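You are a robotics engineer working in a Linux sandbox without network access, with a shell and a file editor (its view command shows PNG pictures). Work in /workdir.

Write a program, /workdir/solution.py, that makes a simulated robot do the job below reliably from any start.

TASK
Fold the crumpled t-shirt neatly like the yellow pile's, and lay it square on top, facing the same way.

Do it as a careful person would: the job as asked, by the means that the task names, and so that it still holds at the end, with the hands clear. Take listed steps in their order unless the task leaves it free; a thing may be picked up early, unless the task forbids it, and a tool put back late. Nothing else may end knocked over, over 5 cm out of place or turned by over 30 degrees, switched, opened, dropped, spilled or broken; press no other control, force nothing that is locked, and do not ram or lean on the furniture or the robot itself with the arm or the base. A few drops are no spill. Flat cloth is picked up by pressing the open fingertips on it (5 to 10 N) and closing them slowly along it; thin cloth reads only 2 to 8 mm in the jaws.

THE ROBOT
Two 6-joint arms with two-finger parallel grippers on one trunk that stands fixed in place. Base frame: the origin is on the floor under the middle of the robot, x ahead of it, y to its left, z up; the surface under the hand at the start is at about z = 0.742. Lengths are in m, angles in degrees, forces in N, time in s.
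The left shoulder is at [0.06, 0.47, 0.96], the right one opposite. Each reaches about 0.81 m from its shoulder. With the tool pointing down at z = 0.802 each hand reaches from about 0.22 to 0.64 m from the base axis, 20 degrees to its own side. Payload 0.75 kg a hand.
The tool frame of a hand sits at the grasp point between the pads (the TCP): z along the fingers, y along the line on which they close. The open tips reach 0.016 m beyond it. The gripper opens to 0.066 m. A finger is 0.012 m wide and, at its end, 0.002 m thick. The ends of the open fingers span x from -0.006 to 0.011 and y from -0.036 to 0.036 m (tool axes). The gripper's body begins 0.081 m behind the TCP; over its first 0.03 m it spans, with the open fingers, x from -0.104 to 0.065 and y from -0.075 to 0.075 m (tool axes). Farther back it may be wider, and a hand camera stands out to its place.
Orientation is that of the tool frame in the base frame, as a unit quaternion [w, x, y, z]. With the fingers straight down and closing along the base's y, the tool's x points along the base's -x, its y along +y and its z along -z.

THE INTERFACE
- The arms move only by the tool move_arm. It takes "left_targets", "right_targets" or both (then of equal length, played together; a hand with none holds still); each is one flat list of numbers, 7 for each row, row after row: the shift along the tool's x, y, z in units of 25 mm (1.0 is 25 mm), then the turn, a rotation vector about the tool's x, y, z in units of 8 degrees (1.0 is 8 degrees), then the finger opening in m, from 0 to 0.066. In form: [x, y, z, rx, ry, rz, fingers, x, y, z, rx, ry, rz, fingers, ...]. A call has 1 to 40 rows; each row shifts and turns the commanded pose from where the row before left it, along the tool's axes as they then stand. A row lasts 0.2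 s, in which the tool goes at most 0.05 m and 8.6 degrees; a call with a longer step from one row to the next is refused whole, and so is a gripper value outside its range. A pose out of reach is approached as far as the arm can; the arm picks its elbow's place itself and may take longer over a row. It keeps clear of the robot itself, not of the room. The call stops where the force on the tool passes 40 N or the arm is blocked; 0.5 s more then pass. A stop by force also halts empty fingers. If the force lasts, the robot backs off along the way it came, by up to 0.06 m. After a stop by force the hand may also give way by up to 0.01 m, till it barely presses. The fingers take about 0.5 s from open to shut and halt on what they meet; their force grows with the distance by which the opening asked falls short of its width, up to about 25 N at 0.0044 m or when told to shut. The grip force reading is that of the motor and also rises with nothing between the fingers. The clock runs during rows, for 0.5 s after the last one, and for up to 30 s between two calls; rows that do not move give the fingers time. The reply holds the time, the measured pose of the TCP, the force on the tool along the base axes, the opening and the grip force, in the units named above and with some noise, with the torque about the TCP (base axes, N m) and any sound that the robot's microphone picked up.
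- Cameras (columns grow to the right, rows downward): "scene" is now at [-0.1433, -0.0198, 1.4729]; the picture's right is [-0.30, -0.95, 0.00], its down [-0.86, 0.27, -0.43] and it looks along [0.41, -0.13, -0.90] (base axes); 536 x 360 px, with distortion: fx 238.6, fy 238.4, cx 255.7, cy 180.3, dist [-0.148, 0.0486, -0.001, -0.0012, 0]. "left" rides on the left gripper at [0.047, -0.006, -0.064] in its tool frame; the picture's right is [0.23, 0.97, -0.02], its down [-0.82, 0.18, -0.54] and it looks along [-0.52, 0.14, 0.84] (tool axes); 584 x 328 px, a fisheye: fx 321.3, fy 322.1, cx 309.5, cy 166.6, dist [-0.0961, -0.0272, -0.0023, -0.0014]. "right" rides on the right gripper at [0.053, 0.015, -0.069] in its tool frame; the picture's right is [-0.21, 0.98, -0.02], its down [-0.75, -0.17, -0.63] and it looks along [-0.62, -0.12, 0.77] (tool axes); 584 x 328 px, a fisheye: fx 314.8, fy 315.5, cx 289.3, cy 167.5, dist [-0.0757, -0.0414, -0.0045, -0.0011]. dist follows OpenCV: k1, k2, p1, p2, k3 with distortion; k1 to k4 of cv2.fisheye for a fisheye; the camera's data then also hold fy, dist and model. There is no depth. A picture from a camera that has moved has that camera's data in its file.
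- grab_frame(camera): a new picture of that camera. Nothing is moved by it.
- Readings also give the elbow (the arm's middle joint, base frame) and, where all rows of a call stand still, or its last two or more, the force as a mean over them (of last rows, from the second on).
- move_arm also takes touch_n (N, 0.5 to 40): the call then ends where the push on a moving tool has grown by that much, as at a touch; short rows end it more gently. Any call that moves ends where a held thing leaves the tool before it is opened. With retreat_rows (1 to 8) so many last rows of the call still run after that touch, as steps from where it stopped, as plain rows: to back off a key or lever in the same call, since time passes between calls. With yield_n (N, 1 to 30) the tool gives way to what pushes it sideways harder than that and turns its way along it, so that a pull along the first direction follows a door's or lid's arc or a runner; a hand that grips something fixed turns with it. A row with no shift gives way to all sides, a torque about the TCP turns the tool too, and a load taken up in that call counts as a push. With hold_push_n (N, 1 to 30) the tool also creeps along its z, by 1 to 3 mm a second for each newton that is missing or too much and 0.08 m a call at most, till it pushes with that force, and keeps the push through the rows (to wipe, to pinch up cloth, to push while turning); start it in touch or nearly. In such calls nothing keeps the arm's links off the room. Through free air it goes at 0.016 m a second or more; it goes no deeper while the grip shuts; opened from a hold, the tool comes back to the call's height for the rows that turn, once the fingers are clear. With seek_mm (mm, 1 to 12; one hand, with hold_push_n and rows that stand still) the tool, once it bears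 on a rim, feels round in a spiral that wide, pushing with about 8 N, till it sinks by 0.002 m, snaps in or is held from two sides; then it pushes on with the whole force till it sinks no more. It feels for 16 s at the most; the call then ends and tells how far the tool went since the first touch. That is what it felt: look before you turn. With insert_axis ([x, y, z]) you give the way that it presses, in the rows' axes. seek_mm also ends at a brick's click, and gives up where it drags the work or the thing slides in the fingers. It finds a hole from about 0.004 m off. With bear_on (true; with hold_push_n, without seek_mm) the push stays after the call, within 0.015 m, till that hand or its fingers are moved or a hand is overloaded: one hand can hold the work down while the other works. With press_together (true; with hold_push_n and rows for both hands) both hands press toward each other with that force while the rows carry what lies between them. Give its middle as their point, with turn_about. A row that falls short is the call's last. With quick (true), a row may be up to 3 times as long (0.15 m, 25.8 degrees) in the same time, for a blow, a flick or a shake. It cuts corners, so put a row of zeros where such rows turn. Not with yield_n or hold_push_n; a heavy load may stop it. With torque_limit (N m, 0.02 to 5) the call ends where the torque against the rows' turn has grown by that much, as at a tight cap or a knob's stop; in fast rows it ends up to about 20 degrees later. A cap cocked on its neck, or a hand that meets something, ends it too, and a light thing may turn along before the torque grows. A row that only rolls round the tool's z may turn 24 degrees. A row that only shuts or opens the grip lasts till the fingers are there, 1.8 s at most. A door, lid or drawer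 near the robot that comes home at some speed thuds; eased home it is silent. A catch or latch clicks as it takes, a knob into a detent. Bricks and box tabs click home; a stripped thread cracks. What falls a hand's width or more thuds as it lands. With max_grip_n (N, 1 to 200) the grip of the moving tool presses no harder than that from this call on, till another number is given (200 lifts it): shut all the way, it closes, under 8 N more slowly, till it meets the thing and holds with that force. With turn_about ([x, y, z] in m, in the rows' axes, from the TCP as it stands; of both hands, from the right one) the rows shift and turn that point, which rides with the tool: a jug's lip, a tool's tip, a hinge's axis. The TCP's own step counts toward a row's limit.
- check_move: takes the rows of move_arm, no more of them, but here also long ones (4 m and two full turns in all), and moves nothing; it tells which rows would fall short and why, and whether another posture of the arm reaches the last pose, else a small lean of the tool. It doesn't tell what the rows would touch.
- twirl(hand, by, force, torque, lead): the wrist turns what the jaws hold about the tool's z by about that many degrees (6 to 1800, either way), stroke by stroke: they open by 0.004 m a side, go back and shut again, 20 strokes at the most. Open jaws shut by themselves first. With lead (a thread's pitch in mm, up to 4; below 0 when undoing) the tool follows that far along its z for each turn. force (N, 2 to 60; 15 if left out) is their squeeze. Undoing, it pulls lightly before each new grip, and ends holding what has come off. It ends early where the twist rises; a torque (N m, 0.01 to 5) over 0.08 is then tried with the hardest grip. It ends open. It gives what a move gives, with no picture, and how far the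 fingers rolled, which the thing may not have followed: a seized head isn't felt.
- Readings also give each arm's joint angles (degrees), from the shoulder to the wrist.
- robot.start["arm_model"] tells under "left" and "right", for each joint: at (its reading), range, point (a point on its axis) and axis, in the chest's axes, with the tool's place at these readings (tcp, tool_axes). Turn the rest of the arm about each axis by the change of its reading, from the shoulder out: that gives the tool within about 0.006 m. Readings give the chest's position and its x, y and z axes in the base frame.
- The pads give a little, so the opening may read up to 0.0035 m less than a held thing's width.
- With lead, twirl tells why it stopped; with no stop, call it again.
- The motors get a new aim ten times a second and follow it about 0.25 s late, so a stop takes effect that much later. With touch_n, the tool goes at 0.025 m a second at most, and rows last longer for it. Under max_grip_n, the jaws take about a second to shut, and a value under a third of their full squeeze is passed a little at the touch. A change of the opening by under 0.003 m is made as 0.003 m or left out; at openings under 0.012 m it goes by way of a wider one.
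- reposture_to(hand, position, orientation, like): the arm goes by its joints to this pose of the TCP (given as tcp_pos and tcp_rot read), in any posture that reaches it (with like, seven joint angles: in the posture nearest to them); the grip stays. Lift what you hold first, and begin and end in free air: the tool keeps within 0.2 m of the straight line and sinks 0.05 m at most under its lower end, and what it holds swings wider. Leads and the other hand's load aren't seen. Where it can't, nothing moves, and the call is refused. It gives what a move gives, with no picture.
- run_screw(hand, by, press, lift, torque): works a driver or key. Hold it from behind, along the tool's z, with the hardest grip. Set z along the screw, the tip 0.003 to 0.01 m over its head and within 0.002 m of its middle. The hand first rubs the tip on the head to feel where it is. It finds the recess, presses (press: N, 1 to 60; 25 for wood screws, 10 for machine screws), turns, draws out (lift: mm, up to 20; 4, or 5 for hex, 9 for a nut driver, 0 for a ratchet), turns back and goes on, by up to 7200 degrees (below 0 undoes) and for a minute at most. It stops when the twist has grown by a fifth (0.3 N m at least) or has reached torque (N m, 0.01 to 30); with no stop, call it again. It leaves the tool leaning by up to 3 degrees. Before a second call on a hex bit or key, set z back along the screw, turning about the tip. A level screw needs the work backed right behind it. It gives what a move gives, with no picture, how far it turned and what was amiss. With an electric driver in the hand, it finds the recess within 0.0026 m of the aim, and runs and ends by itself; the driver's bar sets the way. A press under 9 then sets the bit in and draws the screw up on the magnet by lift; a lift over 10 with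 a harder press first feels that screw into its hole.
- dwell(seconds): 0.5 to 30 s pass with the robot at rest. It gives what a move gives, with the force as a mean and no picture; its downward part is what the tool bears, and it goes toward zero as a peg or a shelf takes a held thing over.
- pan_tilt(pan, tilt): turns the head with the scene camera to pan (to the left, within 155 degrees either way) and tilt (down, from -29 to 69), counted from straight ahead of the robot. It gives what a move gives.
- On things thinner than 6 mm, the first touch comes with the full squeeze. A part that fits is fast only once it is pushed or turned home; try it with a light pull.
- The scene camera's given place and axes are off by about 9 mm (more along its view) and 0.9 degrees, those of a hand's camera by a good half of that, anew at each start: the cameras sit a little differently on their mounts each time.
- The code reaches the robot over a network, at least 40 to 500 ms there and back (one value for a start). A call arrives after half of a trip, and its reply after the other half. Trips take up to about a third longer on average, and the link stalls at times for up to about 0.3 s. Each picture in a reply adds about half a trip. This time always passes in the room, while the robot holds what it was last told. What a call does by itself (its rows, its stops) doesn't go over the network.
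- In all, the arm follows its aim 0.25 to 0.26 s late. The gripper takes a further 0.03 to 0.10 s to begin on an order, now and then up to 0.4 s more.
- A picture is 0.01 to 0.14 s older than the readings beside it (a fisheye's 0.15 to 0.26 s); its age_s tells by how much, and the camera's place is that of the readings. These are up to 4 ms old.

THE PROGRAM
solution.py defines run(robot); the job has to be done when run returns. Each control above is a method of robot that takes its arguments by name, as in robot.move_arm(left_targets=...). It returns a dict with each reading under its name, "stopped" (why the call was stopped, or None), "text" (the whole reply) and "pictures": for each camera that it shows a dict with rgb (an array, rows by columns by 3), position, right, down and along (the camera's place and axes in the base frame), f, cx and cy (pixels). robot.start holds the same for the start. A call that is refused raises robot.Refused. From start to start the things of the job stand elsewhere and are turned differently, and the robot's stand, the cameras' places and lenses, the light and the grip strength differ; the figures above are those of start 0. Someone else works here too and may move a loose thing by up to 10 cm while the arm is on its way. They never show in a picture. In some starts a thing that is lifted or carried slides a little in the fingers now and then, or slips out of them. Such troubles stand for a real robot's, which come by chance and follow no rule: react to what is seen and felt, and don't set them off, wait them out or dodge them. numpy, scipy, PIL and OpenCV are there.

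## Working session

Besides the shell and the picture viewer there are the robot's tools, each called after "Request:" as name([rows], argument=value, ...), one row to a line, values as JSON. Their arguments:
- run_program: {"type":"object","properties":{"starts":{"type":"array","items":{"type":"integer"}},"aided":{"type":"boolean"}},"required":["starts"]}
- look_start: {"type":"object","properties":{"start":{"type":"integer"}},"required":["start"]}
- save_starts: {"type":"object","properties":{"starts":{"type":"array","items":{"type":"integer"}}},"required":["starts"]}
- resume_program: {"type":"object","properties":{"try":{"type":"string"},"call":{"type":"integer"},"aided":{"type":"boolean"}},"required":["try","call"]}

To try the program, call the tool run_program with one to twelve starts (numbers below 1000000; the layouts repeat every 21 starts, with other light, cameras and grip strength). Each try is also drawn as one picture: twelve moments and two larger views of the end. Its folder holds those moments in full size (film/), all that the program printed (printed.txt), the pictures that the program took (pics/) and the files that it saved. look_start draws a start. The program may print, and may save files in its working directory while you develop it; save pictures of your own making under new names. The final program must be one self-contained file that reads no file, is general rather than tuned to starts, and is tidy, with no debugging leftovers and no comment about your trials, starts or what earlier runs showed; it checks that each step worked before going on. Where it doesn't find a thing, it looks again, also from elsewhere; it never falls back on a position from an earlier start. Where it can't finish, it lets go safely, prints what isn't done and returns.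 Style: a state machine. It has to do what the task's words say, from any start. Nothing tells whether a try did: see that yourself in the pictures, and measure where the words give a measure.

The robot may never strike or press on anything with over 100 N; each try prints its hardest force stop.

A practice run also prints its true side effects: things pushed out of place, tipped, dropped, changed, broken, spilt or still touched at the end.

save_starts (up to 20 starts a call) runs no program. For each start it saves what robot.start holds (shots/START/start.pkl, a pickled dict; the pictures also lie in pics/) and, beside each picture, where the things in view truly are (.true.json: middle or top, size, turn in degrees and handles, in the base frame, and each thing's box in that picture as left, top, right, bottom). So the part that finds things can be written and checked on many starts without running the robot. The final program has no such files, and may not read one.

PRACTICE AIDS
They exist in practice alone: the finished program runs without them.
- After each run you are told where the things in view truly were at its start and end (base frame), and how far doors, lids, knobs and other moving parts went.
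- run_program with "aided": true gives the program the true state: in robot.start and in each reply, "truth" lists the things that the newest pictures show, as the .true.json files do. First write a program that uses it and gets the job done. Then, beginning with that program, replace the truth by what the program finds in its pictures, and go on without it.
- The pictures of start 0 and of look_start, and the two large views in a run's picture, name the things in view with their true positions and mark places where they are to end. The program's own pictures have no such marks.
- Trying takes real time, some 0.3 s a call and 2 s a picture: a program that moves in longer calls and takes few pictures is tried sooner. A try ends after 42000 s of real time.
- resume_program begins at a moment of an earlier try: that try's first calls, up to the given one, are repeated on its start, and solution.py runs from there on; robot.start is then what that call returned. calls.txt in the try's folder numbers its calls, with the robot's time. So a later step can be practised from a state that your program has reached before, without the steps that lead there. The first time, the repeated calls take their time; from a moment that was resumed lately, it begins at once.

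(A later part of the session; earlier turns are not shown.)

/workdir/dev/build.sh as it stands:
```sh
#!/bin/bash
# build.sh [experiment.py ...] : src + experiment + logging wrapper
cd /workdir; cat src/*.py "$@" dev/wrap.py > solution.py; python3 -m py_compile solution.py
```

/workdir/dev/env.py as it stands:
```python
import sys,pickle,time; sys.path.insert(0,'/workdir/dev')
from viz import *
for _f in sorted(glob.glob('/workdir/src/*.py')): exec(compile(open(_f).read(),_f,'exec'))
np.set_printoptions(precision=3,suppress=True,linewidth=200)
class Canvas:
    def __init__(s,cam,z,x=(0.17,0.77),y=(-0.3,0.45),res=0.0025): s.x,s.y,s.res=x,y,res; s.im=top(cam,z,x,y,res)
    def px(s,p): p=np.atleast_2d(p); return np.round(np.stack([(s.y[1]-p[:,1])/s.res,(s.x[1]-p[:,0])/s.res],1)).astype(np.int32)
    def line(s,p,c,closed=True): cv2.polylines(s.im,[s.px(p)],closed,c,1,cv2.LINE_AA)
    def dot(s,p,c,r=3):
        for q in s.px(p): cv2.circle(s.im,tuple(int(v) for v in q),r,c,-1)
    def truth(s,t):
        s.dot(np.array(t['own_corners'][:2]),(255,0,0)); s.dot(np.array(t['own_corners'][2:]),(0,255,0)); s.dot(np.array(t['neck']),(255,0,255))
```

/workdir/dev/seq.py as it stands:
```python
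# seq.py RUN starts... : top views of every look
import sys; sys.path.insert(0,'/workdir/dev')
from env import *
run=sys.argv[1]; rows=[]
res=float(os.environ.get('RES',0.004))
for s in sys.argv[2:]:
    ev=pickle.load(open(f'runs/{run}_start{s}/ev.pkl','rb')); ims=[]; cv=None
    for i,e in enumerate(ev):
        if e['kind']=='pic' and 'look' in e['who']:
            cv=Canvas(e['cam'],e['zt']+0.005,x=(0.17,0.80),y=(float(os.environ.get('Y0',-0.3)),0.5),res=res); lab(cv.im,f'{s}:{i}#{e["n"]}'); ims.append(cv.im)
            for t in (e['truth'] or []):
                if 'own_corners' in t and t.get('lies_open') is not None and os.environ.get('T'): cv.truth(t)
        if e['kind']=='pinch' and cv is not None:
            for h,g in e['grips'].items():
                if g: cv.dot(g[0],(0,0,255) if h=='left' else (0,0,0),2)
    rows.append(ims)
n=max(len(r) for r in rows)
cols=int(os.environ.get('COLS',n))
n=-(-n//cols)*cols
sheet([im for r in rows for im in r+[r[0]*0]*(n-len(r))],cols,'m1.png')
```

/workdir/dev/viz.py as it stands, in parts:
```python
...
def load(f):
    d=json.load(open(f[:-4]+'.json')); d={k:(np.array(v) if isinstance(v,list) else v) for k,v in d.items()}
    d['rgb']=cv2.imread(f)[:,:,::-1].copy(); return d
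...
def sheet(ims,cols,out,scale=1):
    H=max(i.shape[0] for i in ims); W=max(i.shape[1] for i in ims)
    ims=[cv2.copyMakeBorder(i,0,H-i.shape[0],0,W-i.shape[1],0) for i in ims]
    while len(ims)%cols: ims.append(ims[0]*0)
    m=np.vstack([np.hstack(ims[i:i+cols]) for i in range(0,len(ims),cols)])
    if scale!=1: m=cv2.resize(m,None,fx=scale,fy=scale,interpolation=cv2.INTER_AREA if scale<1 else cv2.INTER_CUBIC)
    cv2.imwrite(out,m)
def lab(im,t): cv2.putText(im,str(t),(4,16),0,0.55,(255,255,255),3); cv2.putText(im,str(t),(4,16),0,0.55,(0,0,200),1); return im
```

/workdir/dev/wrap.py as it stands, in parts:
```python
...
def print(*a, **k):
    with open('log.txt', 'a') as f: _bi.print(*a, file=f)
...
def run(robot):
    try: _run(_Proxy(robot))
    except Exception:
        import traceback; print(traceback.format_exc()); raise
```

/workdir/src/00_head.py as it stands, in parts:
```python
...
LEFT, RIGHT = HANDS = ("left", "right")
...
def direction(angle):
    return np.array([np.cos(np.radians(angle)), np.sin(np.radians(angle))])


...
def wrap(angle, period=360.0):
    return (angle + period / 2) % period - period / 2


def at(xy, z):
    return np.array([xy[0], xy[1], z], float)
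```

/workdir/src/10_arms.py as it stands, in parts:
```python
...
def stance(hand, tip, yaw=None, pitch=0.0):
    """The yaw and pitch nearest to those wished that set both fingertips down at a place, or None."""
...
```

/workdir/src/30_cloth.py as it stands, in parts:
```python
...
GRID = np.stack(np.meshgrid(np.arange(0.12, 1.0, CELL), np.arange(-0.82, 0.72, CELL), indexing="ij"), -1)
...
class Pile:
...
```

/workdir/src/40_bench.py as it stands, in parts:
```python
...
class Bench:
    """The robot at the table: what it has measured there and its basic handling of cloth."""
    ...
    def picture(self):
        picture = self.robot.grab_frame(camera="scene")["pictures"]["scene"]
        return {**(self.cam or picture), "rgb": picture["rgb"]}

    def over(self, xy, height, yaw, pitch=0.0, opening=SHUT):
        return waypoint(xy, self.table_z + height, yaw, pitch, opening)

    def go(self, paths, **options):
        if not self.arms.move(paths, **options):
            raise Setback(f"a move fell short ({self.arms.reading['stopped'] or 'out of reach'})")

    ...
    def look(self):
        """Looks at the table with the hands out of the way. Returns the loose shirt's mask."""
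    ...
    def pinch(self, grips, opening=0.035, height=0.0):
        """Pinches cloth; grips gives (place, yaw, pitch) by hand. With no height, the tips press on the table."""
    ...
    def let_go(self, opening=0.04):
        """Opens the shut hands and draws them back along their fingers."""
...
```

View /workdir/m1.png

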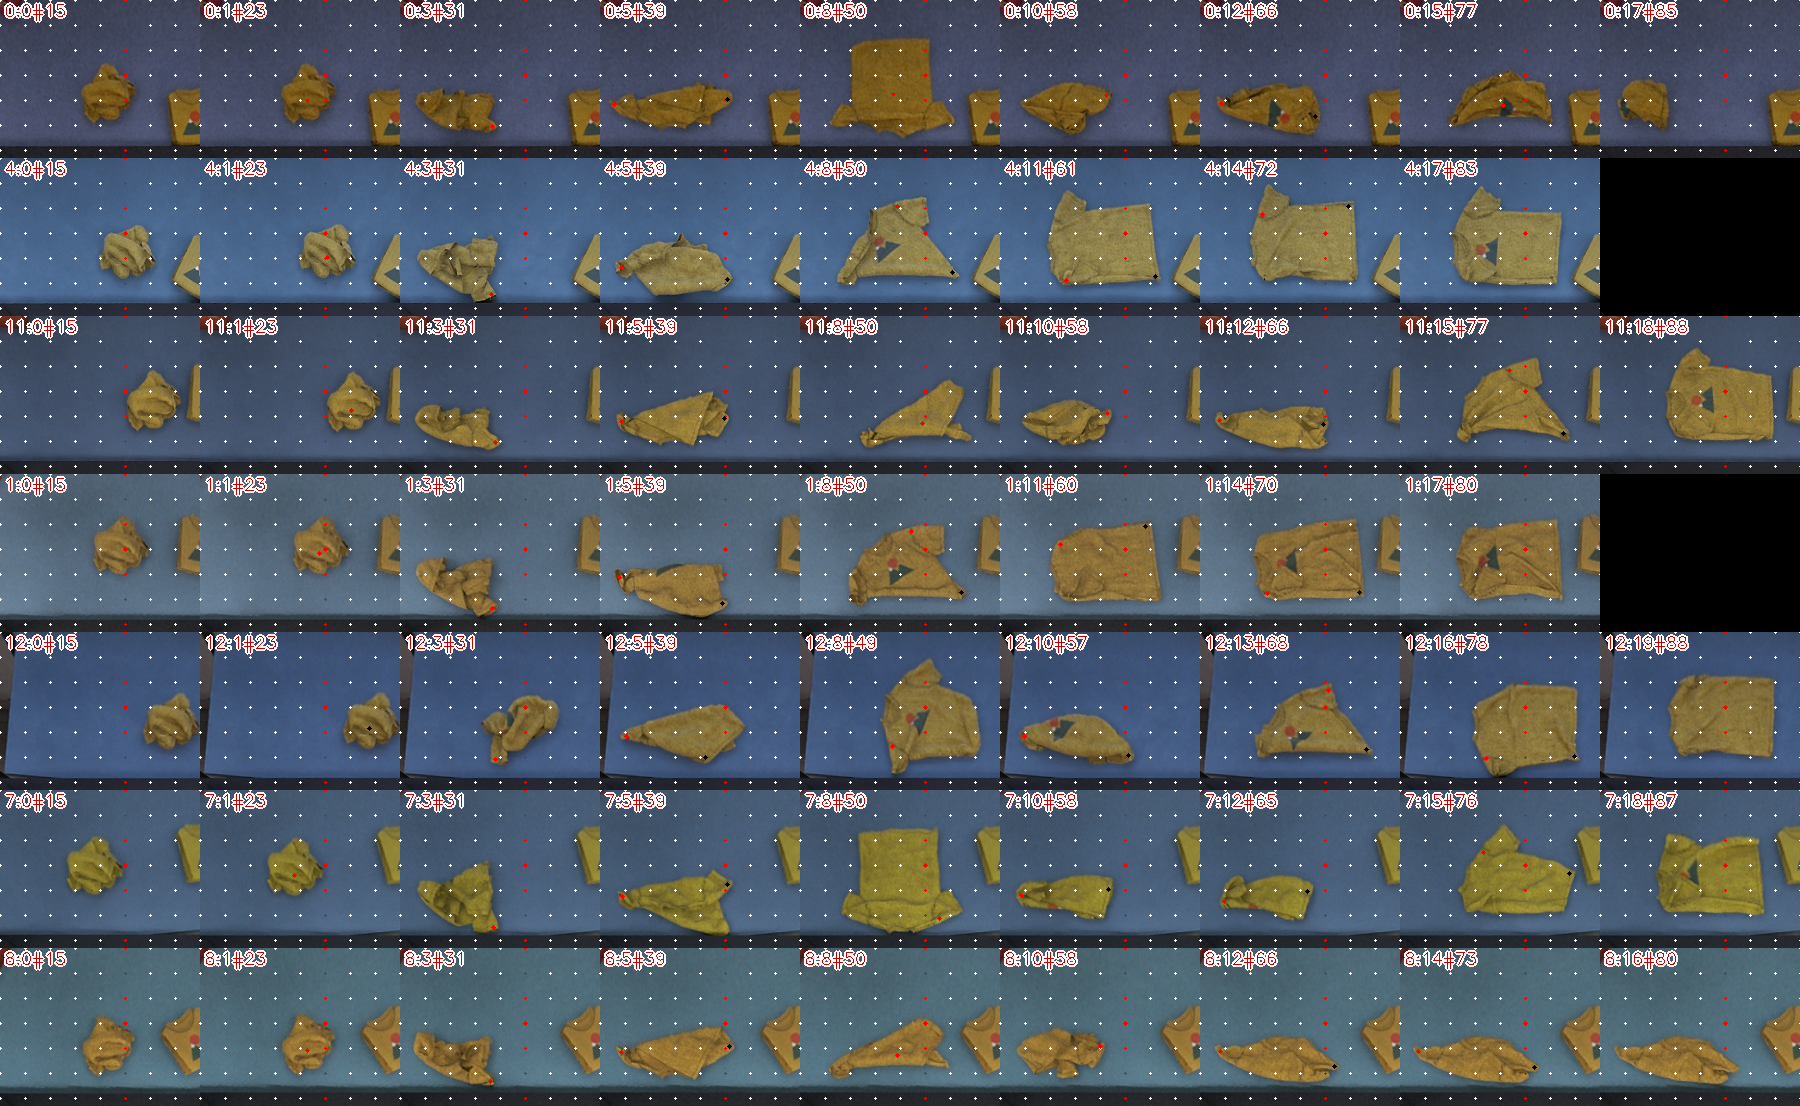

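```bash
cd /workdir && cat > dev/show.py <<'EOF'
# show.py RUN s:i s:i ... : large top views (RAW=1: raw pictures)
import sys; sys.path.insert(0,'/workdir/dev')
from env import *
run=sys.argv[1]; ims=[]
res=float(os.environ.get('RES',0.0015)); X=eval(os.environ.get('X','(0.17,0.77)')); Y=eval(os.environ.get('Y','(-0.25,0.45)'))
for a in sys.argv[2:]:
    s,i=a.split(':'); ev=pickle.load(open(f'runs/{run}_start{s}/ev.pkl','rb')); i=int(i); e=ev[i]
    if os.environ.get('RAW'):
        ims.append(lab(cv2.resize(e['cam']['rgb'][:,:,::-1],None,fx=1.6,fy=1.6,interpolation=cv2.INTER_CUBIC),a)); continue
    cv=Canvas(e['cam'],e['zt']+float(os.environ.get('DZ',0.005)),x=X,y=Y,res=res)
    g=np.percentile(cv.im,99); cv.im=np.clip(cv.im*(230/g),0,255).astype(np.uint8)
    lab(cv.im,f'{a}#{e["n"]}'); ims.append(cv.im)
    for t in (e['truth'] or []):
        if 'own_corners' in t and t.get('lies_open') is not None and os.environ.get('T'): cv.truth(t); print(a,{k:t[k] for k in ('own_corners','neck','lies_open','top_z')})
    for e2 in ev[i%len(ev)+1:]:
        if e2['kind']=='pic': break
        if e2['kind']=='pinch':
            for h,g in e2['grips'].items():
                if g: cv.dot(g[0],(0,0,255) if h=='left' else (0,0,0),3)
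sheet(ims,int(os.environ.get('COLS',3)),'m1.png')
EOF
T=1 python3 dev/show.py 007 0:5 0:8 4:11 7:5 7:8 4:17
```

```text
0:5 {'own_corners': [[0.335, 0.104, 0.769], [0.443, 0.033, 0.744], [0.39, -0.022, 0.745], [0.372, 0.446, 0.764]], 'neck': [0.297, 0.206, 0.744], 'lies_open': 0.36, 'top_z': 0.778}
0:8 {'own_corners': [[0.595, 0.277, 0.744], [0.641, -0.007, 0.744], [0.303, -0.103, 0.749], [0.298, 0.371, 0.748]], 'neck': [0.274, 0.137, 0.744], 'lies_open': 0.83, 'top_z': 0.773}
4:11 {'own_corners': [[0.612, -0.096, 0.746], [0.304, -0.137, 0.75], [0.392, 0.195, 0.754], [0.645, 0.238, 0.74]], 'neck': [0.4, 0.298, 0.739], 'lies_open': 0.85, 'top_z': 0.767}
7:5 {'own_corners': [[0.369, 0.228, 0.749], [0.222, -0.012, 0.756], [0.406, -0.018, 0.76], [0.354, 0.405, 0.779]], 'neck': [0.305, 0.202, 0.785], 'lies_open': 0.45, 'top_z': 0.795}
7:8 {'own_corners': [[0.598, 0.259, 0.749], [0.634, -0.046, 0.759], [0.31, -0.141, 0.754], [0.296, 0.323, 0.766]], 'neck': [0.229, 0.096, 0.756], 'lies_open': 0.91, 'top_z': 0.785}
4:17 {'own_corners': [[0.312, -0.115, 0.754], [0.571, -0.142, 0.75], [0.667, 0.185, 0.745], [0.397, 0.193, 0.75]], 'neck': [0.436, 0.285, 0.739], 'lies_open': 0.84, 'top_z': 0.766}
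```

View /workdir/m1.png

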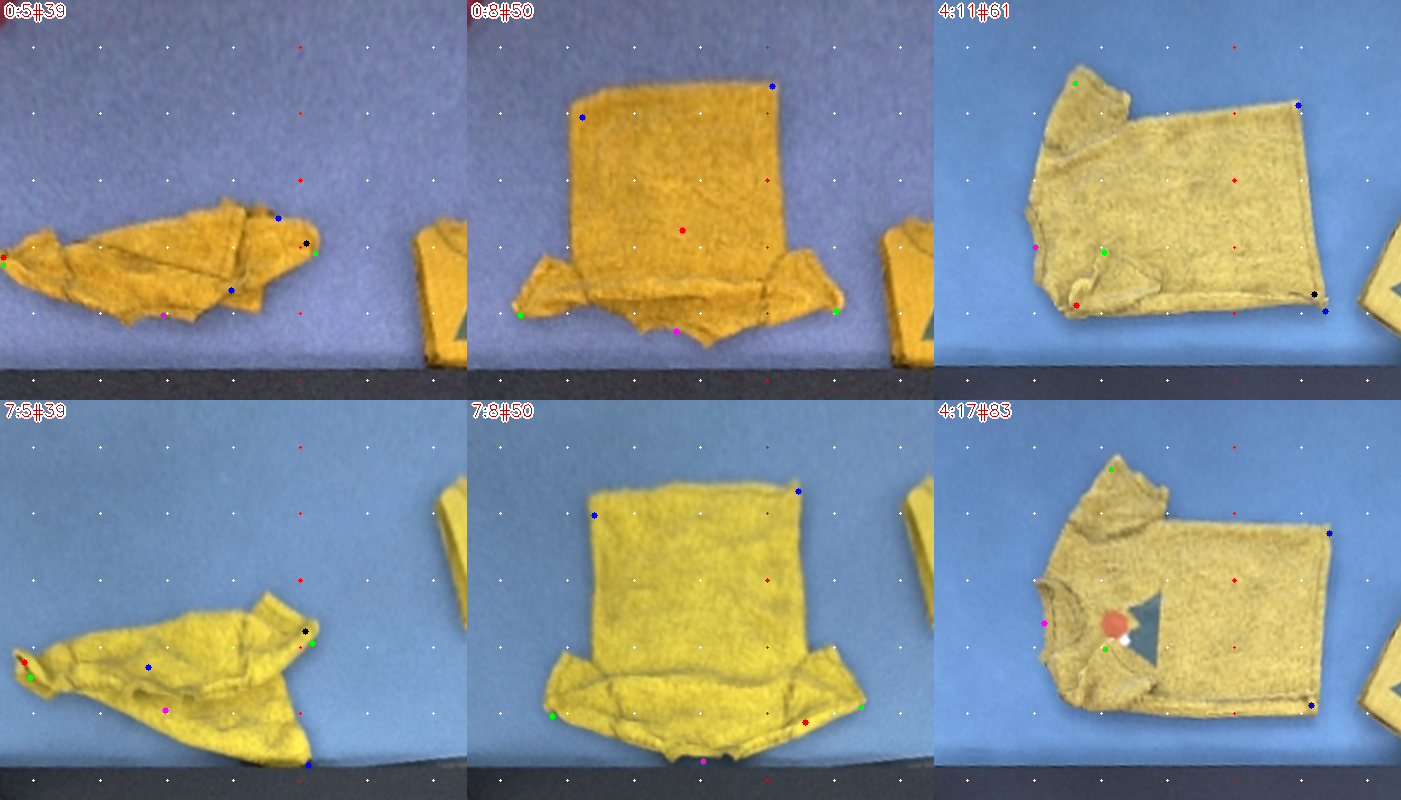

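```bash
cd /workdir && cat > dev/mkstate.py <<'EOF'
# mkstate.py RUNDIR EVINDEX : writes dev/state.py with the bench state at that picture, prints the call number
import sys,pickle,base64
ev=pickle.load(open(f'/workdir/runs/{sys.argv[1]}/ev.pkl','rb'))
i=int(sys.argv[2]); e=ev[i] if i>=0 else [x for x in ev if x['kind']=='pic'][i]
d={k:e[k] for k in ('zt','ph','off','goal','sent','pile','n')}; d['cam']={k:v for k,v in e['cam'].items() if k!='rgb'}; d['memo']=e.get('memo')
open('/workdir/dev/state.py','w').write(f'''
import pickle as _p, base64 as _b
_ST = _p.loads(_b.b64decode({base64.b64encode(pickle.dumps(d))!r}))
def restore(b):
    s = _ST; b.cam, b.table_z, b.pile_height = s['cam'], s['zt'], s['ph']
    b.arms.offset, b.arms.goal, b.arms.sent = s['off'], dict(s['goal']), dict(s['sent'])
    b.pile = Pile(*s['pile']); b.robot.n = s['n']
''')
print('call',e['n'],'pile',e['pile'])
EOF
python3 - <<'EOF'
import re
s=open('/workdir/dev/wrap.py').read()
s=s.replace("print(traceback.format_exc()); raise","print(traceback.format_exc()); _bi.print('CRASH')")
open('/workdir/dev/wrap.py','w').write(s)
EOF
python3 dev/mkstate.py 007_start4 17; tail -4 runs/007_start4/calls.txt | cut -c1-200
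cat > dev/e6.py <<'EOF'
def run(robot):
    b = Bench(robot); arms = b.arms; restore(b)
    b.look()
    def grip(h, xy, yaw=None, pitch=0):
        xy = np.array(xy); return (xy, *stance(h, at(xy, b.table_z), yaw, pitch))
    g = {LEFT: grip(LEFT, (0.53, 0.25), -90), RIGHT: grip(RIGHT, (0.52, -0.123), 90)}
    b.pinch(g)
    length = np.linalg.norm(g[LEFT][0] - g[RIGHT][0]); y0 = -0.12; hang = 0.33
    def both(*pts): return {LEFT: [b.over((x, y0 + length), h, -90) for x, h in pts], RIGHT: [b.over((x, y0), h, 90) for x, h in pts]}
    b.go(both((0.50, 0.12), (0.5, hang + 0.04)))
    b.picture()
    b.go(both((0.70, hang + 0.02)))
    b.picture()
    b.go(both((0.69, hang - 0.02), (0.56, hang * 0.62), (0.42, 0.07), (0.32, 0.012)), smooth=True)
    b.let_go()
    b.look()
EOF
dev/build.sh dev/state.py dev/e6.py
```

```text
call 83 pile (array([ 0.34874759, -0.30262699]), -28.58360192882917, np.float64(0.9720288967465156), np.float64(0.7753773399773399))
80 166.8 s move_arm
81 168.2 s move_arm
82 170.5 s move_arm
83 170.7 s grab_frame
```

Request:
resume_program(try="007_start4", call=83, aided=true)

```text
start 4: the program ran to its end; ended at 190 s after 13 calls; force stops 0; side effects: none; picture: runs/008_start4/film.png
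truly, at the start (base frame, m): yellow souvenir t-shirt middle [0.408, -0.011, 0.765], its own corners (two of the hem, then the upper outer ends) [[0.357, 0.03, 0.739], [0.35, -0.061, 0.739], [0.367, -0.098, 0.738], [0.4, 0.082, 0.738]], the middle of its top edge [0.493, -0.068, 0.739], 20% lying open; folded yellow t-shirt middle [0.351, -0.306, 0.768], turned -118.0 degrees; folded yellow t-shirt middle [0.359, -0.303, 0.747], turned -121.0 degrees
truly, at the end (base frame, m): yellow souvenir t-shirt middle [0.434, 0.09, 0.742], its own corners (two of the hem, then the upper outer ends) [[0.559, -0.129, 0.745], [0.357, -0.136, 0.755], [0.456, 0.199, 0.75], [0.634, 0.197, 0.738]], the middle of its top edge [0.404, 0.286, 0.739], 75% lying open; folded yellow t-shirt middle [0.349, -0.307, 0.768], turned -119.0 degrees; folded yellow t-shirt middle [0.358, -0.304, 0.747], turned -121.0 degrees
```

```bash
cd /workdir; cat runs/008_start4/log.txt | cut -c1-170; tail -3 runs/008_start4/calls.txt; RAW=1 COLS=2 python3 dev/show.py 008 4:2 4:3; cp m1.png m2.png; T=1 RES=0.001 python3 dev/show.py 008 4:0 4:4; python3 -c "
import sys; sys.path.insert(0,'dev')
from viz import *
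sheet([cv2.imread('m1.png')[:,:1400],cv2.imread('m2.png')],1,'m1.png',0.85)"
```

```text
  picture 0 call #84 look/_bp2
  pinch {'left': (array([0.53, 0.25]), np.float64(-90.0), np.float64(0.0)), 'right': (array([ 0.52 , -0.123]), np.float64(90.0), np.float64(0.0))} () {}
  #85 t=173.7 w=2 rows=8 {'quick': True} 
       l goal [  0.53    0.25    0.838 -90.      0.   ] err [-1.  7. -6.] F [-3.2, 1.4, 0.6] w 0.0347 0.0
       r goal [ 0.52  -0.123  0.838 90.     0.   ] err [ 3. -5. -7.] F [-3.5, -2.8, -1.1] w 0.0349 0.1
  #86 t=174.8 w=2 rows=2  
       l goal [  0.53    0.25    0.763 -90.      0.   ] err [ 2.  5. -3.] F [0.9, 0.0, 0.5] w 0.0347 0.1
       r goal [ 0.52  -0.123  0.763 90.     0.   ] err [ 5. -3. -6.] F [-0.1, 0.5, 0.8] w 0.0349 0.0
  #87 t=175.8 w=5 rows=2  
       l goal [  0.525   0.246   0.744 -90.      0.   ] err [ 3.  4. -3.] F [-0.2, 0.7, 1.3] w 0.0347 0.1
       r goal [ 0.513 -0.122  0.746 90.     0.   ] err [ 5. -8. -7.] F [3.7, 0.7, 6.4] w 0.0349 0.0
  #88 t=177.5 w=17 rows=4 {'hold_push_n': 6} 
       l goal [  0.525   0.246   0.744 -90.      0.   ] err [ 4.  3. -5.] F [-3.6, 2.8, 10.1] w 0.0034 29.9
       r goal [ 0.513 -0.122  0.746 90.     0.   ] err [ 4. -7. -7.] F [1.2, -0.8, 6.5] w 0.0037 30.3
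  #89 t=180.0 w=33 rows=9  
       l goal [  0.5     0.253   1.108 -90.      0.   ] err [  5.  -3. -23.] F [0.0, 0.1, -1.7] w 0.0032 30.5
       r goal [ 0.5   -0.12   1.108 90.     0.   ] err [ -3.   5. -15.] F [3.1, 2.9, 0.2] w 0.0035 30.1
  picture 2 call #90 run/_bp2
  #91 t=182.2 w=46 rows=6  
       l goal [  0.7     0.253   1.088 -90.      0.   ] err [ -2.  -6. -17.] F [-1.1, 0.3, 0.4] w 0.003 29.8
       r goal [ 0.7   -0.12   1.088 90.     0.   ] err [ -8.  10. -10.] F [-4.1, -2.3, -0.3] w 0.0035 30.3
  picture 3 call #92 run/_bp2
  #93 t=185.9 w=68 rows=14  
       l goal [  0.32    0.253   0.75  -90.      0.   ] err [-1.  0. -7.] F [1.6, -0.5, 0.4] w 0.003 30.2
       r goal [ 0.32 -0.12  0.75 90.    0.  ] err [-2. -1. -4.] F [2.4, 1.9, 0.6] w 0.0034 30.3
  #94 t=187.5 w=79 rows=3  
       l goal [  0.32    0.253   0.81  -90.      0.   ] err [ -5.   1. -13.] F [1.3, 0.2, -1.3] w 0.04 0.0
       r goal [ 0.32 -0.12  0.81 90.    0.  ] err [ -4.  -5. -10.] F [-1.0, -0.2, -0.7] w 0.0403 0.0
  #95 t=189.8 w=81 rows=8 {'quick': True} 
       l goal [0.27 0.52 1.04 0.   0.  ] err [-2. -6. -8.] F [0.4, -0.3, -1.1] w 0.04 0.1
       r goal [ 0.27 -0.6   1.06  0.    0.  ] err [ 4.  2. -2.] F [-1.5, 0.9, -0.9] w 0.0403 0.1
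  picture 4 call #96 look/_bp2
94 187.5 s move_arm
95 189.8 s move_arm
96 190.0 s grab_frame
4:0 {'own_corners': [[0.312, -0.115, 0.754], [0.571, -0.142, 0.75], [0.667, 0.185, 0.745], [0.397, 0.193, 0.75]], 'neck': [0.436, 0.285, 0.739], 'lies_open': 0.84, 'top_z': 0.766}
4:4 {'own_corners': [[0.559, -0.129, 0.745], [0.357, -0.136, 0.755], [0.456, 0.199, 0.75], [0.634, 0.197, 0.738]], 'neck': [0.404, 0.286, 0.739], 'lies_open': 0.75, 'top_z': 0.765}
```

View /workdir/m1.png

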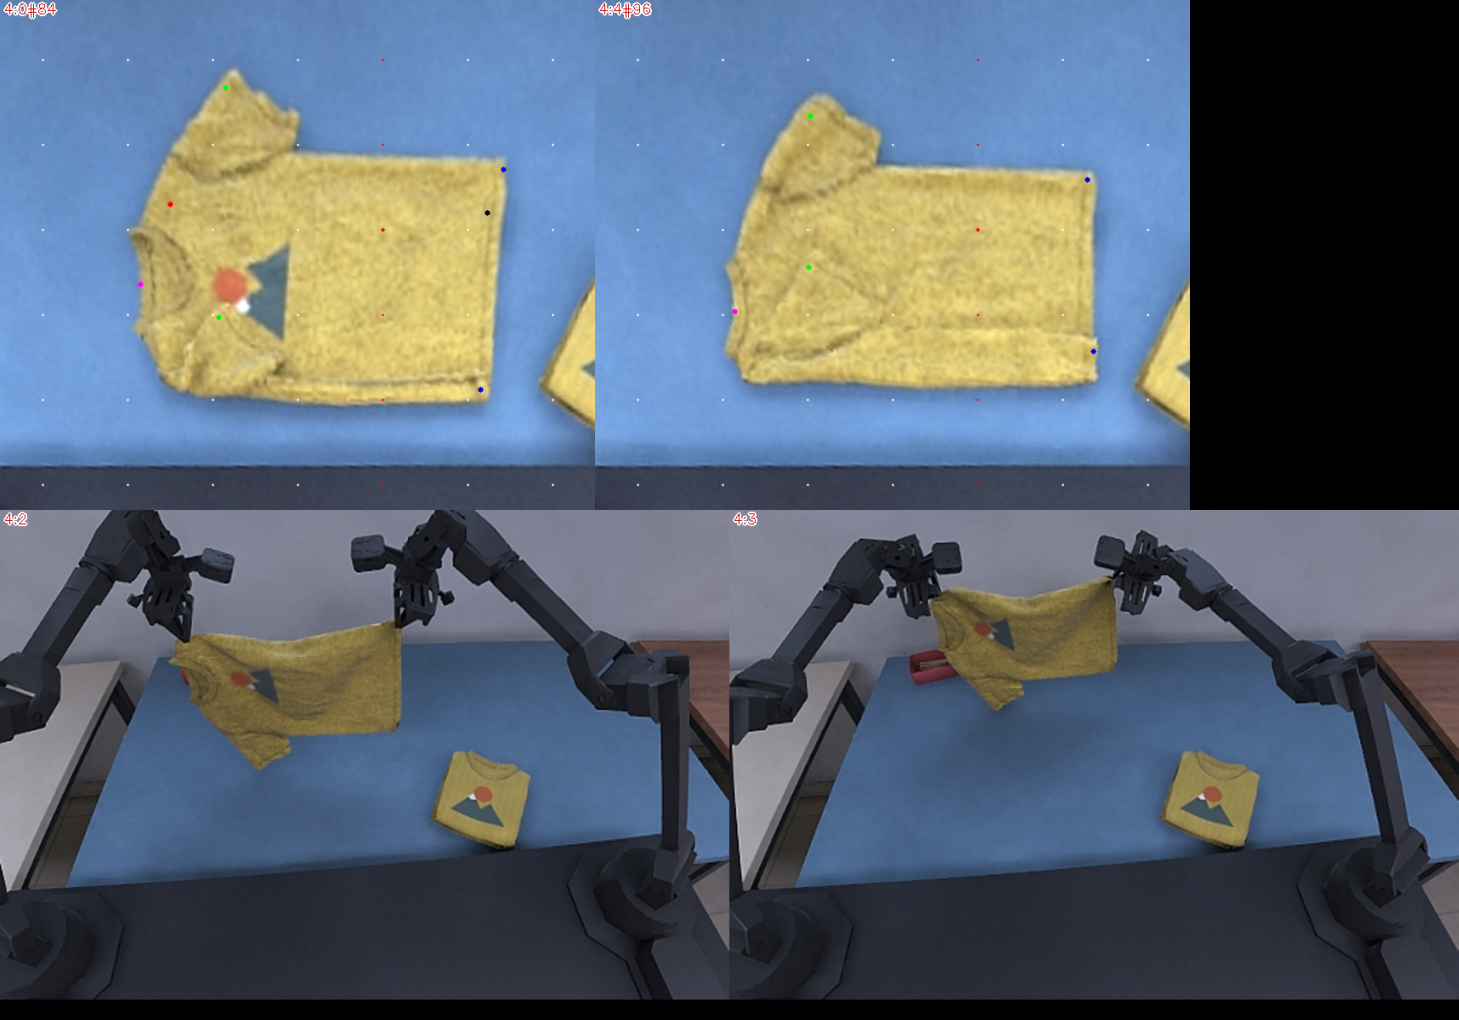

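```bash
cd /workdir
python3 dev/mkstate.py 008_start4 -1; grep -A12 folded shots/4/pics/000_scene.true.json | tr -d ' \n' | cut -c1-500
cat > dev/ex.py <<'EOF'
def setup(robot):
    global b, arms
    b = Bench(robot); arms = b.arms; restore(b)
def grip(h, xy, yaw=None, pitch=0, z=0):
    xy = np.array(xy); return (xy, *stance(h, at(xy, b.table_z + z), yaw, pitch))
def arc(h, g, e, rise, h1=0.015):
    out = []
    for a in np.radians(np.arange(20, 181, 20)):
        k = (1 - np.cos(a)) / 2; t = a / np.pi
        out.append(b.over(g[0] + k * (e[0] - g[0]), rise * np.sin(a) + h1 * t, g[1] + t * (e[1] - g[1]), g[2] + t * (e[2] - g[2])))
    return out
EOF
cat > dev/e6.py <<'EOF'
def run(robot):
    setup(robot)
    g = {LEFT: grip(LEFT, (0.635, 0.182), 0, 0), RIGHT: grip(RIGHT, (0.553, -0.12), 0, 0)}
    e = {LEFT: grip(LEFT, (0.367, 0.182), g[LEFT][1], 40), RIGHT: grip(RIGHT, (0.449, -0.12), g[RIGHT][1], 40)}
    b.pinch(g)
    b.go({LEFT: arc(LEFT, g[LEFT], e[LEFT], 0.105, 0.02), RIGHT: arc(RIGHT, g[RIGHT], e[RIGHT], 0.04, 0.015)}, smooth=True, speed=0.15)
    b.let_go()
    b.look()
    g = grip(LEFT, (0.41, -0.118), -90, 0); e = grip(LEFT, (0.41, 0.26), g[1], 44)
    b.pinch({LEFT: g})
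    P = arc(LEFT, g, e, 0.165, 0.025)
    b.go({LEFT: P[:5]}, smooth=True, speed=0.15); b.picture()
    b.go({LEFT: P[5:]}, smooth=True, speed=0.15)
    b.let_go()
    b.look()
EOF
dev/build.sh dev/state.py dev/ex.py dev/e6.py
```

```text
call 96 pile (array([ 0.34859946, -0.30253282]), -28.64244397992585, np.float64(0.9721066089278099), np.float64(0.7753773399773399))
{"time_s":0.0,"things":[{"name":"yellowsouvenirt-shirt","centre":[0.408,-0.011,0.765],"corners":[[0.354,0.096,0.75],[0.351,-0.107,0.748],[0.497,-0.1,0.744],[0.451,0.079,0.775]],"top_z":0.81,"own_corners":[[0.357,0.03,0.739],[0.35,-0.061,0.739],[0.367,-0.098,0.738],[0.4,0.082,0.738]],"lies_open":0.2,"neck":[0.493,-0.068,0.739],"box":[229,145,303,201]},{"name":"foldedyellowt-shirt","centre":[0.351,-0.306,0.768],"size":[0.189,0.229,0.021],"yaw":-118.0,"tilt":0,"foot_top_z":[0.758,0.779],"box":[330,
```

Request:
resume_program(try="008_start4", call=96, aided=true)

```text
start 4: the program ran to its end; ended at 228 s after 18 calls; force stops 0; side effects: none; picture: runs/009_start4/film.png
truly, at the start (base frame, m): yellow souvenir t-shirt middle [0.408, -0.011, 0.765], its own corners (two of the hem, then the upper outer ends) [[0.357, 0.03, 0.739], [0.35, -0.061, 0.739], [0.367, -0.098, 0.738], [0.4, 0.082, 0.738]], the middle of its top edge [0.493, -0.068, 0.739], 20% lying open; folded yellow t-shirt middle [0.351, -0.306, 0.768], turned -118.0 degrees; folded yellow t-shirt middle [0.359, -0.303, 0.747], turned -121.0 degrees
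truly, at the end (base frame, m): yellow souvenir t-shirt middle [0.396, 0.173, 0.756], its own corners (two of the hem, then the upper outer ends) [[0.454, 0.283, 0.768], [0.405, 0.144, 0.776], [0.462, 0.174, 0.751], [0.361, 0.192, 0.755]], the middle of its top edge [0.423, 0.268, 0.739], 20% lying open; folded yellow t-shirt middle [0.349, -0.307, 0.768], turned -119.0 degrees; folded yellow t-shirt middle [0.358, -0.304, 0.747], turned -121.0 degrees
```

```bash
cd /workdir; cat > dev/all.py <<'EOF'
# all.py RUNDIR... : every picture of runs; looks as top views, others as raw crops
import sys; sys.path.insert(0,'/workdir/dev')
from env import *
ims=[]
res=float(os.environ.get('RES',0.00125)); X=eval(os.environ.get('X','(0.2,0.65)')); Y=eval(os.environ.get('Y','(-0.2,0.4)'))
C=eval(os.environ.get('C','(110,30,430,270)'))
for a in sys.argv[1:]:
    a,*first=a.split(':')
    ev=pickle.load(open(f'runs/{a}/ev.pkl','rb')); cv=None
    for i,e in enumerate(ev):
        if first and i<int(first[0])%len(ev): continue
        if e['kind']=='pinch' and cv is not None:
            for h,g in e['grips'].items(): cv.dot(g[0],(0,0,255) if h=='left' else (0,0,0),3)
        if e['kind']!='pic': continue
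        if 'look' in e['who']:
            cv=Canvas(e['cam'],e['zt']+float(os.environ.get('DZ',0.008)),x=X,y=Y,res=res)
            cv.im=np.clip(cv.im*(230/np.percentile(cv.im,99)),0,255).astype(np.uint8); im=cv.im
            for t in (e['truth'] or []):
                if 'own_corners' in t and t.get('lies_open') is not None: cv.truth(t); print(a,i,{k:t[k] for k in ('own_corners','neck','top_z')})
        else:
            im=e['cam']['rgb'][C[1]:C[3],C[0]:C[2],::-1]; k=(X[1]-X[0])/res/im.shape[0]; im=cv2.resize(im,None,fx=k,fy=k,interpolation=cv2.INTER_CUBIC)
            im=np.clip(im*(230/np.percentile(im,99)),0,255).astype(np.uint8)
        ims.append(lab(im,f'{a}:{i}#{e["n"]}'))
sheet(ims,min(len(ims),int(os.environ.get('COLS',3))),'m1.png')
EOF
python3 dev/all.py 009_start4
```

```text
009_start4 1 {'own_corners': [[0.419, -0.136, 0.775], [0.351, -0.14, 0.756], [0.459, 0.184, 0.754], [0.364, 0.191, 0.771]], 'neck': [0.418, 0.277, 0.739], 'top_z': 0.782}
009_start4 4 {'own_corners': [[0.454, 0.283, 0.768], [0.405, 0.144, 0.776], [0.462, 0.174, 0.751], [0.361, 0.192, 0.755]], 'neck': [0.423, 0.268, 0.739], 'top_z': 0.811}
```

View /workdir/m1.png

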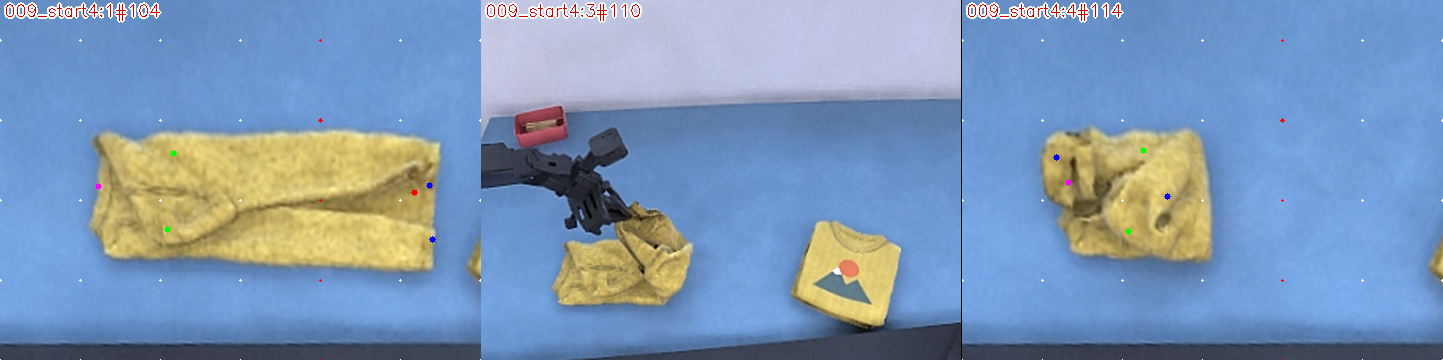

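```bash
cd /workdir && python3 dev/mkstate.py 007_start4 17
cat > dev/e6.py <<'EOF'
def run(robot):
    setup(robot)
    g = {LEFT: grip(LEFT, (0.53, 0.25), -90), RIGHT: grip(RIGHT, (0.52, -0.123), 90)}
    b.pinch(g)
    length = np.linalg.norm(g[LEFT][0] - g[RIGHT][0]) + 0.008; y0 = -0.12; hang = 0.33
    def both(*pts): return {LEFT: [b.over((x, y0 + length), h, -90) for x, h in pts], RIGHT: [b.over((x, y0), h, 90) for x, h in pts]}
    b.go(both((0.50, 0.12), (0.5, hang + 0.04), (0.60, hang + 0.02)), smooth=True)
    b.go(both((0.58, hang - 0.02), (0.45, hang * 0.62), (0.33, 0.15), (0.235, 0.135)), smooth=True)
    b.picture()
    b.go(both((0.30, 0.125), (0.38, 0.085), (0.45, 0.045), (0.525, 0.022)), smooth=True, speed=0.15)
    b.picture()
    b.let_go()
    mask = b.look()
    pts = GRID[mask]; ym = (pts[:, 1].min() + pts[:, 1].max()) / 2 - 0.005
    xs = pts[np.abs(pts[:, 1] - ym) < 0.01][:, 0]; x0, x1 = xs.min() + 0.014, xs.max() - 0.02
    print('STRIP', ym, x0, x1)
    g = {LEFT: grip(LEFT, (x1, ym), -70), RIGHT: grip(RIGHT, (x0, ym), 70)}
    b.pinch(g, 0.04)
    w = (x1 - x0) / 2
    def pair(c, h, a): return {k: b.over(np.array(c) + s * w * direction(a), h, g[k][1] + (a if k == LEFT else a)) for k, s in ((LEFT, 1), (RIGHT, -1))}
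    def seq(*ps): return {k: [pair(*p)[k] for p in ps] for k in HANDS}
    xm = (x0 + x1) / 2
    b.go(seq(((xm, ym), 0.1, 0), ((xm, ym + 0.06), 0.26, 0)), smooth=True, speed=0.15)
    b.picture()
    b.go(seq(((xm, ym + 0.05), 0.225, 0), ((xm, ym - 0.04), 0.14, 0), ((xm, ym - 0.13), 0.06, 0), ((xm, ym - 0.19), 0.022, 0)), smooth=True, speed=0.15)
    b.let_go()
    b.look()
EOF
dev/build.sh dev/state.py dev/ex.py dev/e6.py
```

```text
call 83 pile (array([ 0.34874759, -0.30262699]), -28.58360192882917, np.float64(0.9720288967465156), np.float64(0.7753773399773399))
```

Request:
resume_program(try="007_start4", call=83, aided=true)

```text
start 4: the program ran to its end; ended at 209 s after 19 calls; force stops 0; side effects: gr tee is still touched; picture: runs/010_start4/film.png
truly, at the start (base frame, m): yellow souvenir t-shirt middle [0.408, -0.011, 0.765], its own corners (two of the hem, then the upper outer ends) [[0.357, 0.03, 0.739], [0.35, -0.061, 0.739], [0.367, -0.098, 0.738], [0.4, 0.082, 0.738]], the middle of its top edge [0.493, -0.068, 0.739], 20% lying open; folded yellow t-shirt middle [0.351, -0.306, 0.768], turned -118.0 degrees; folded yellow t-shirt middle [0.359, -0.303, 0.747], turned -121.0 degrees
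truly, at the end (base frame, m): yellow souvenir t-shirt middle [0.443, 0.009, 0.756], its own corners (two of the hem, then the upper outer ends) [[0.389, 0.062, 0.739], [0.518, 0.075, 0.739], [0.461, 0.064, 0.738], [0.426, 0.086, 0.738]], the middle of its top edge [0.451, 0.129, 0.739], 31% lying open; folded yellow t-shirt middle [0.358, -0.304, 0.747], turned -121.0 degrees; folded yellow t-shirt middle [0.349, -0.307, 0.768], turned -119.0 degrees
CRASH
```

```bash
cd /workdir; python3 dev/all.py 010_start4; grep -A2 -E "hold_push|STRIP|Error|Setback" runs/010_start4/log.txt | cut -c1-200
```

```text
010_start4 3 {'own_corners': [[0.45, -0.12, 0.739], [0.501, -0.131, 0.739], [0.397, 0.21, 0.747], [0.526, 0.199, 0.738]], 'neck': [0.439, 0.294, 0.739], 'top_z': 0.765}
  #87 t=181.6 w=40 rows=4 {'hold_push_n': 6} 
       l goal [  0.525   0.246   0.744 -90.      0.   ] err [ 4.  3. -5.] F [1.3, 0.4, 7.8] w 0.0067 3.5
       r goal [ 0.514 -0.122  0.746 90.     0.   ] err [ 4. -7. -7.] F [0.0, -1.1, 6.9] w 0.0056 6.7
--
STRIP 0.08124999999998073 0.38150000000000023 0.5125000000000004
  pinch {'left': (array([0.513, 0.081]), np.float64(-70.0), np.float64(6.0)), 'right': (array([0.382, 0.081]), np.float64(70.0), np.float64(18.0))} (0.04,) {}
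  #96 t=198.3 w=100 rows=10 {'quick': True} 
--
  #99 t=203.3 w=125 rows=4 {'hold_push_n': 6} 
       l goal [  0.512   0.078   0.739 -70.      6.   ] err [-2. -0.  2.] F [-1.8, 1.3, 8.6] w 0.0037 29.9
       r goal [ 0.379  0.081  0.742 70.    18.   ] err [ 8.  0. -1.] F [-1.4, -4.2, 7.2] w 0.005 29.9
--
    raise Setback(f"a move fell short ({self.arms.reading['stopped'] or 'out of reach'})")
<run_path>.Setback: a move fell short (out of reach)
```

View /workdir/m1.png

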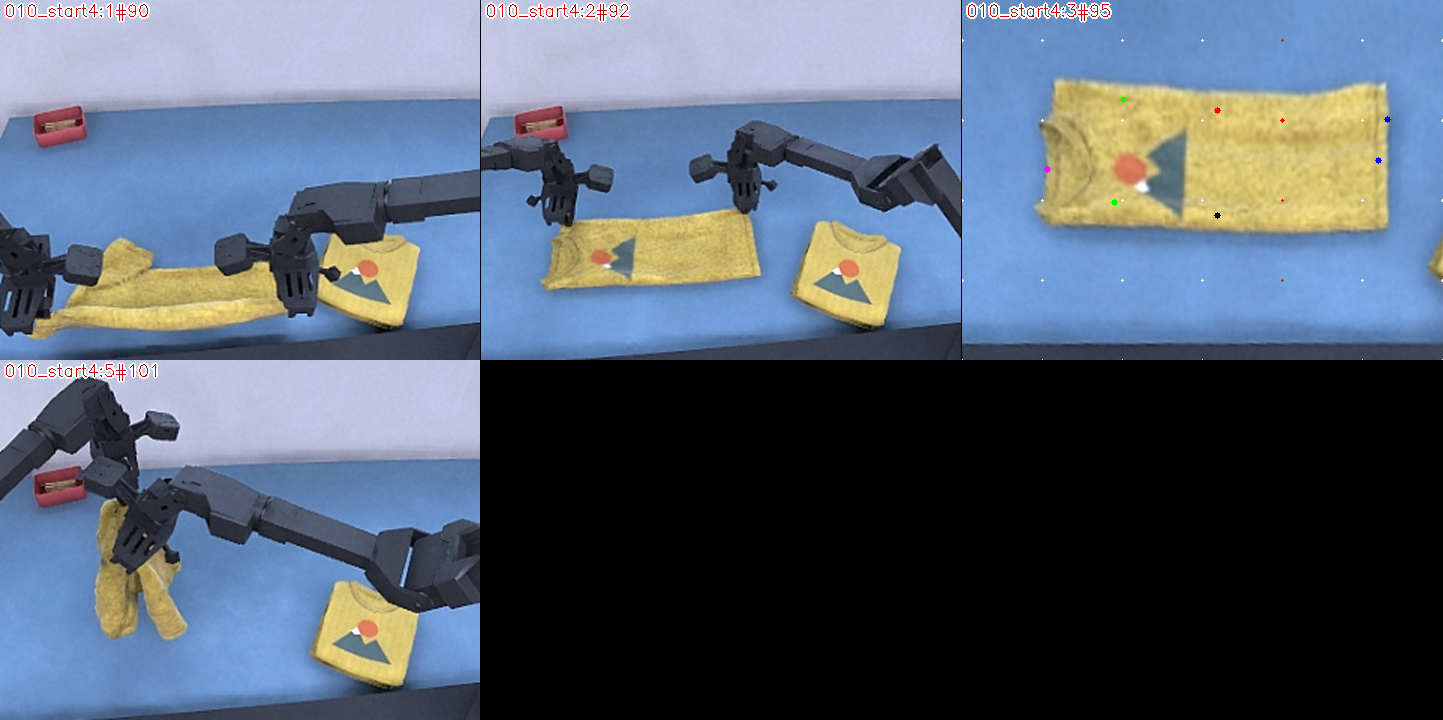

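```bash
cd /workdir
ls runs/010_start4/film; tail -22 runs/010_start4/log.txt | head -9 | cut -c1-260
```

```text
00_171s.png
01_171s.png
02_171s.png
03_182s.png
04_188s.png
05_191s.png
06_191s.png
07_195s.png
08_206s.png
09_206s.png
10_206s.png
11_209s.png
       r goal [ 0.379  0.081  0.742 70.    18.   ] err [ 1. -2.  0.] F [-1.1, -1.5, 2.6] w 0.0398 0.6
  #99 t=203.3 w=125 rows=4 {'hold_push_n': 6} 
       l goal [  0.512   0.078   0.739 -70.      6.   ] err [-2. -0.  2.] F [-1.8, 1.3, 8.6] w 0.0037 29.9
       r goal [ 0.379  0.081  0.742 70.    18.   ] err [ 8.  0. -1.] F [-1.4, -4.2, 7.2] w 0.005 29.9
  #100 t=205.8 w=146 rows=9  
       l goal [  0.513   0.141   0.998 -70.      0.   ] err [ -6.  -5. -19.] F [1.1, -2.8, 0.1] w 0.0035 29.7
       r goal [ 0.382  0.141  0.998 70.     0.   ] err [  8.  -6. -30.] F [6.2, 5.2, 0.3] w 0.0048 29.7
  picture 5 call #101 run/_bp2
  #102 t=208.9 w=171 rows=14  ['left hand out of reach, approached as far as the arm can: row 11 (row 11: the arm would meet the other arm; short by 0.013 m and 4.0 degrees)', 'right hand out of reach, approached as far as the arm can: row 11 (row 11: the arm 
```

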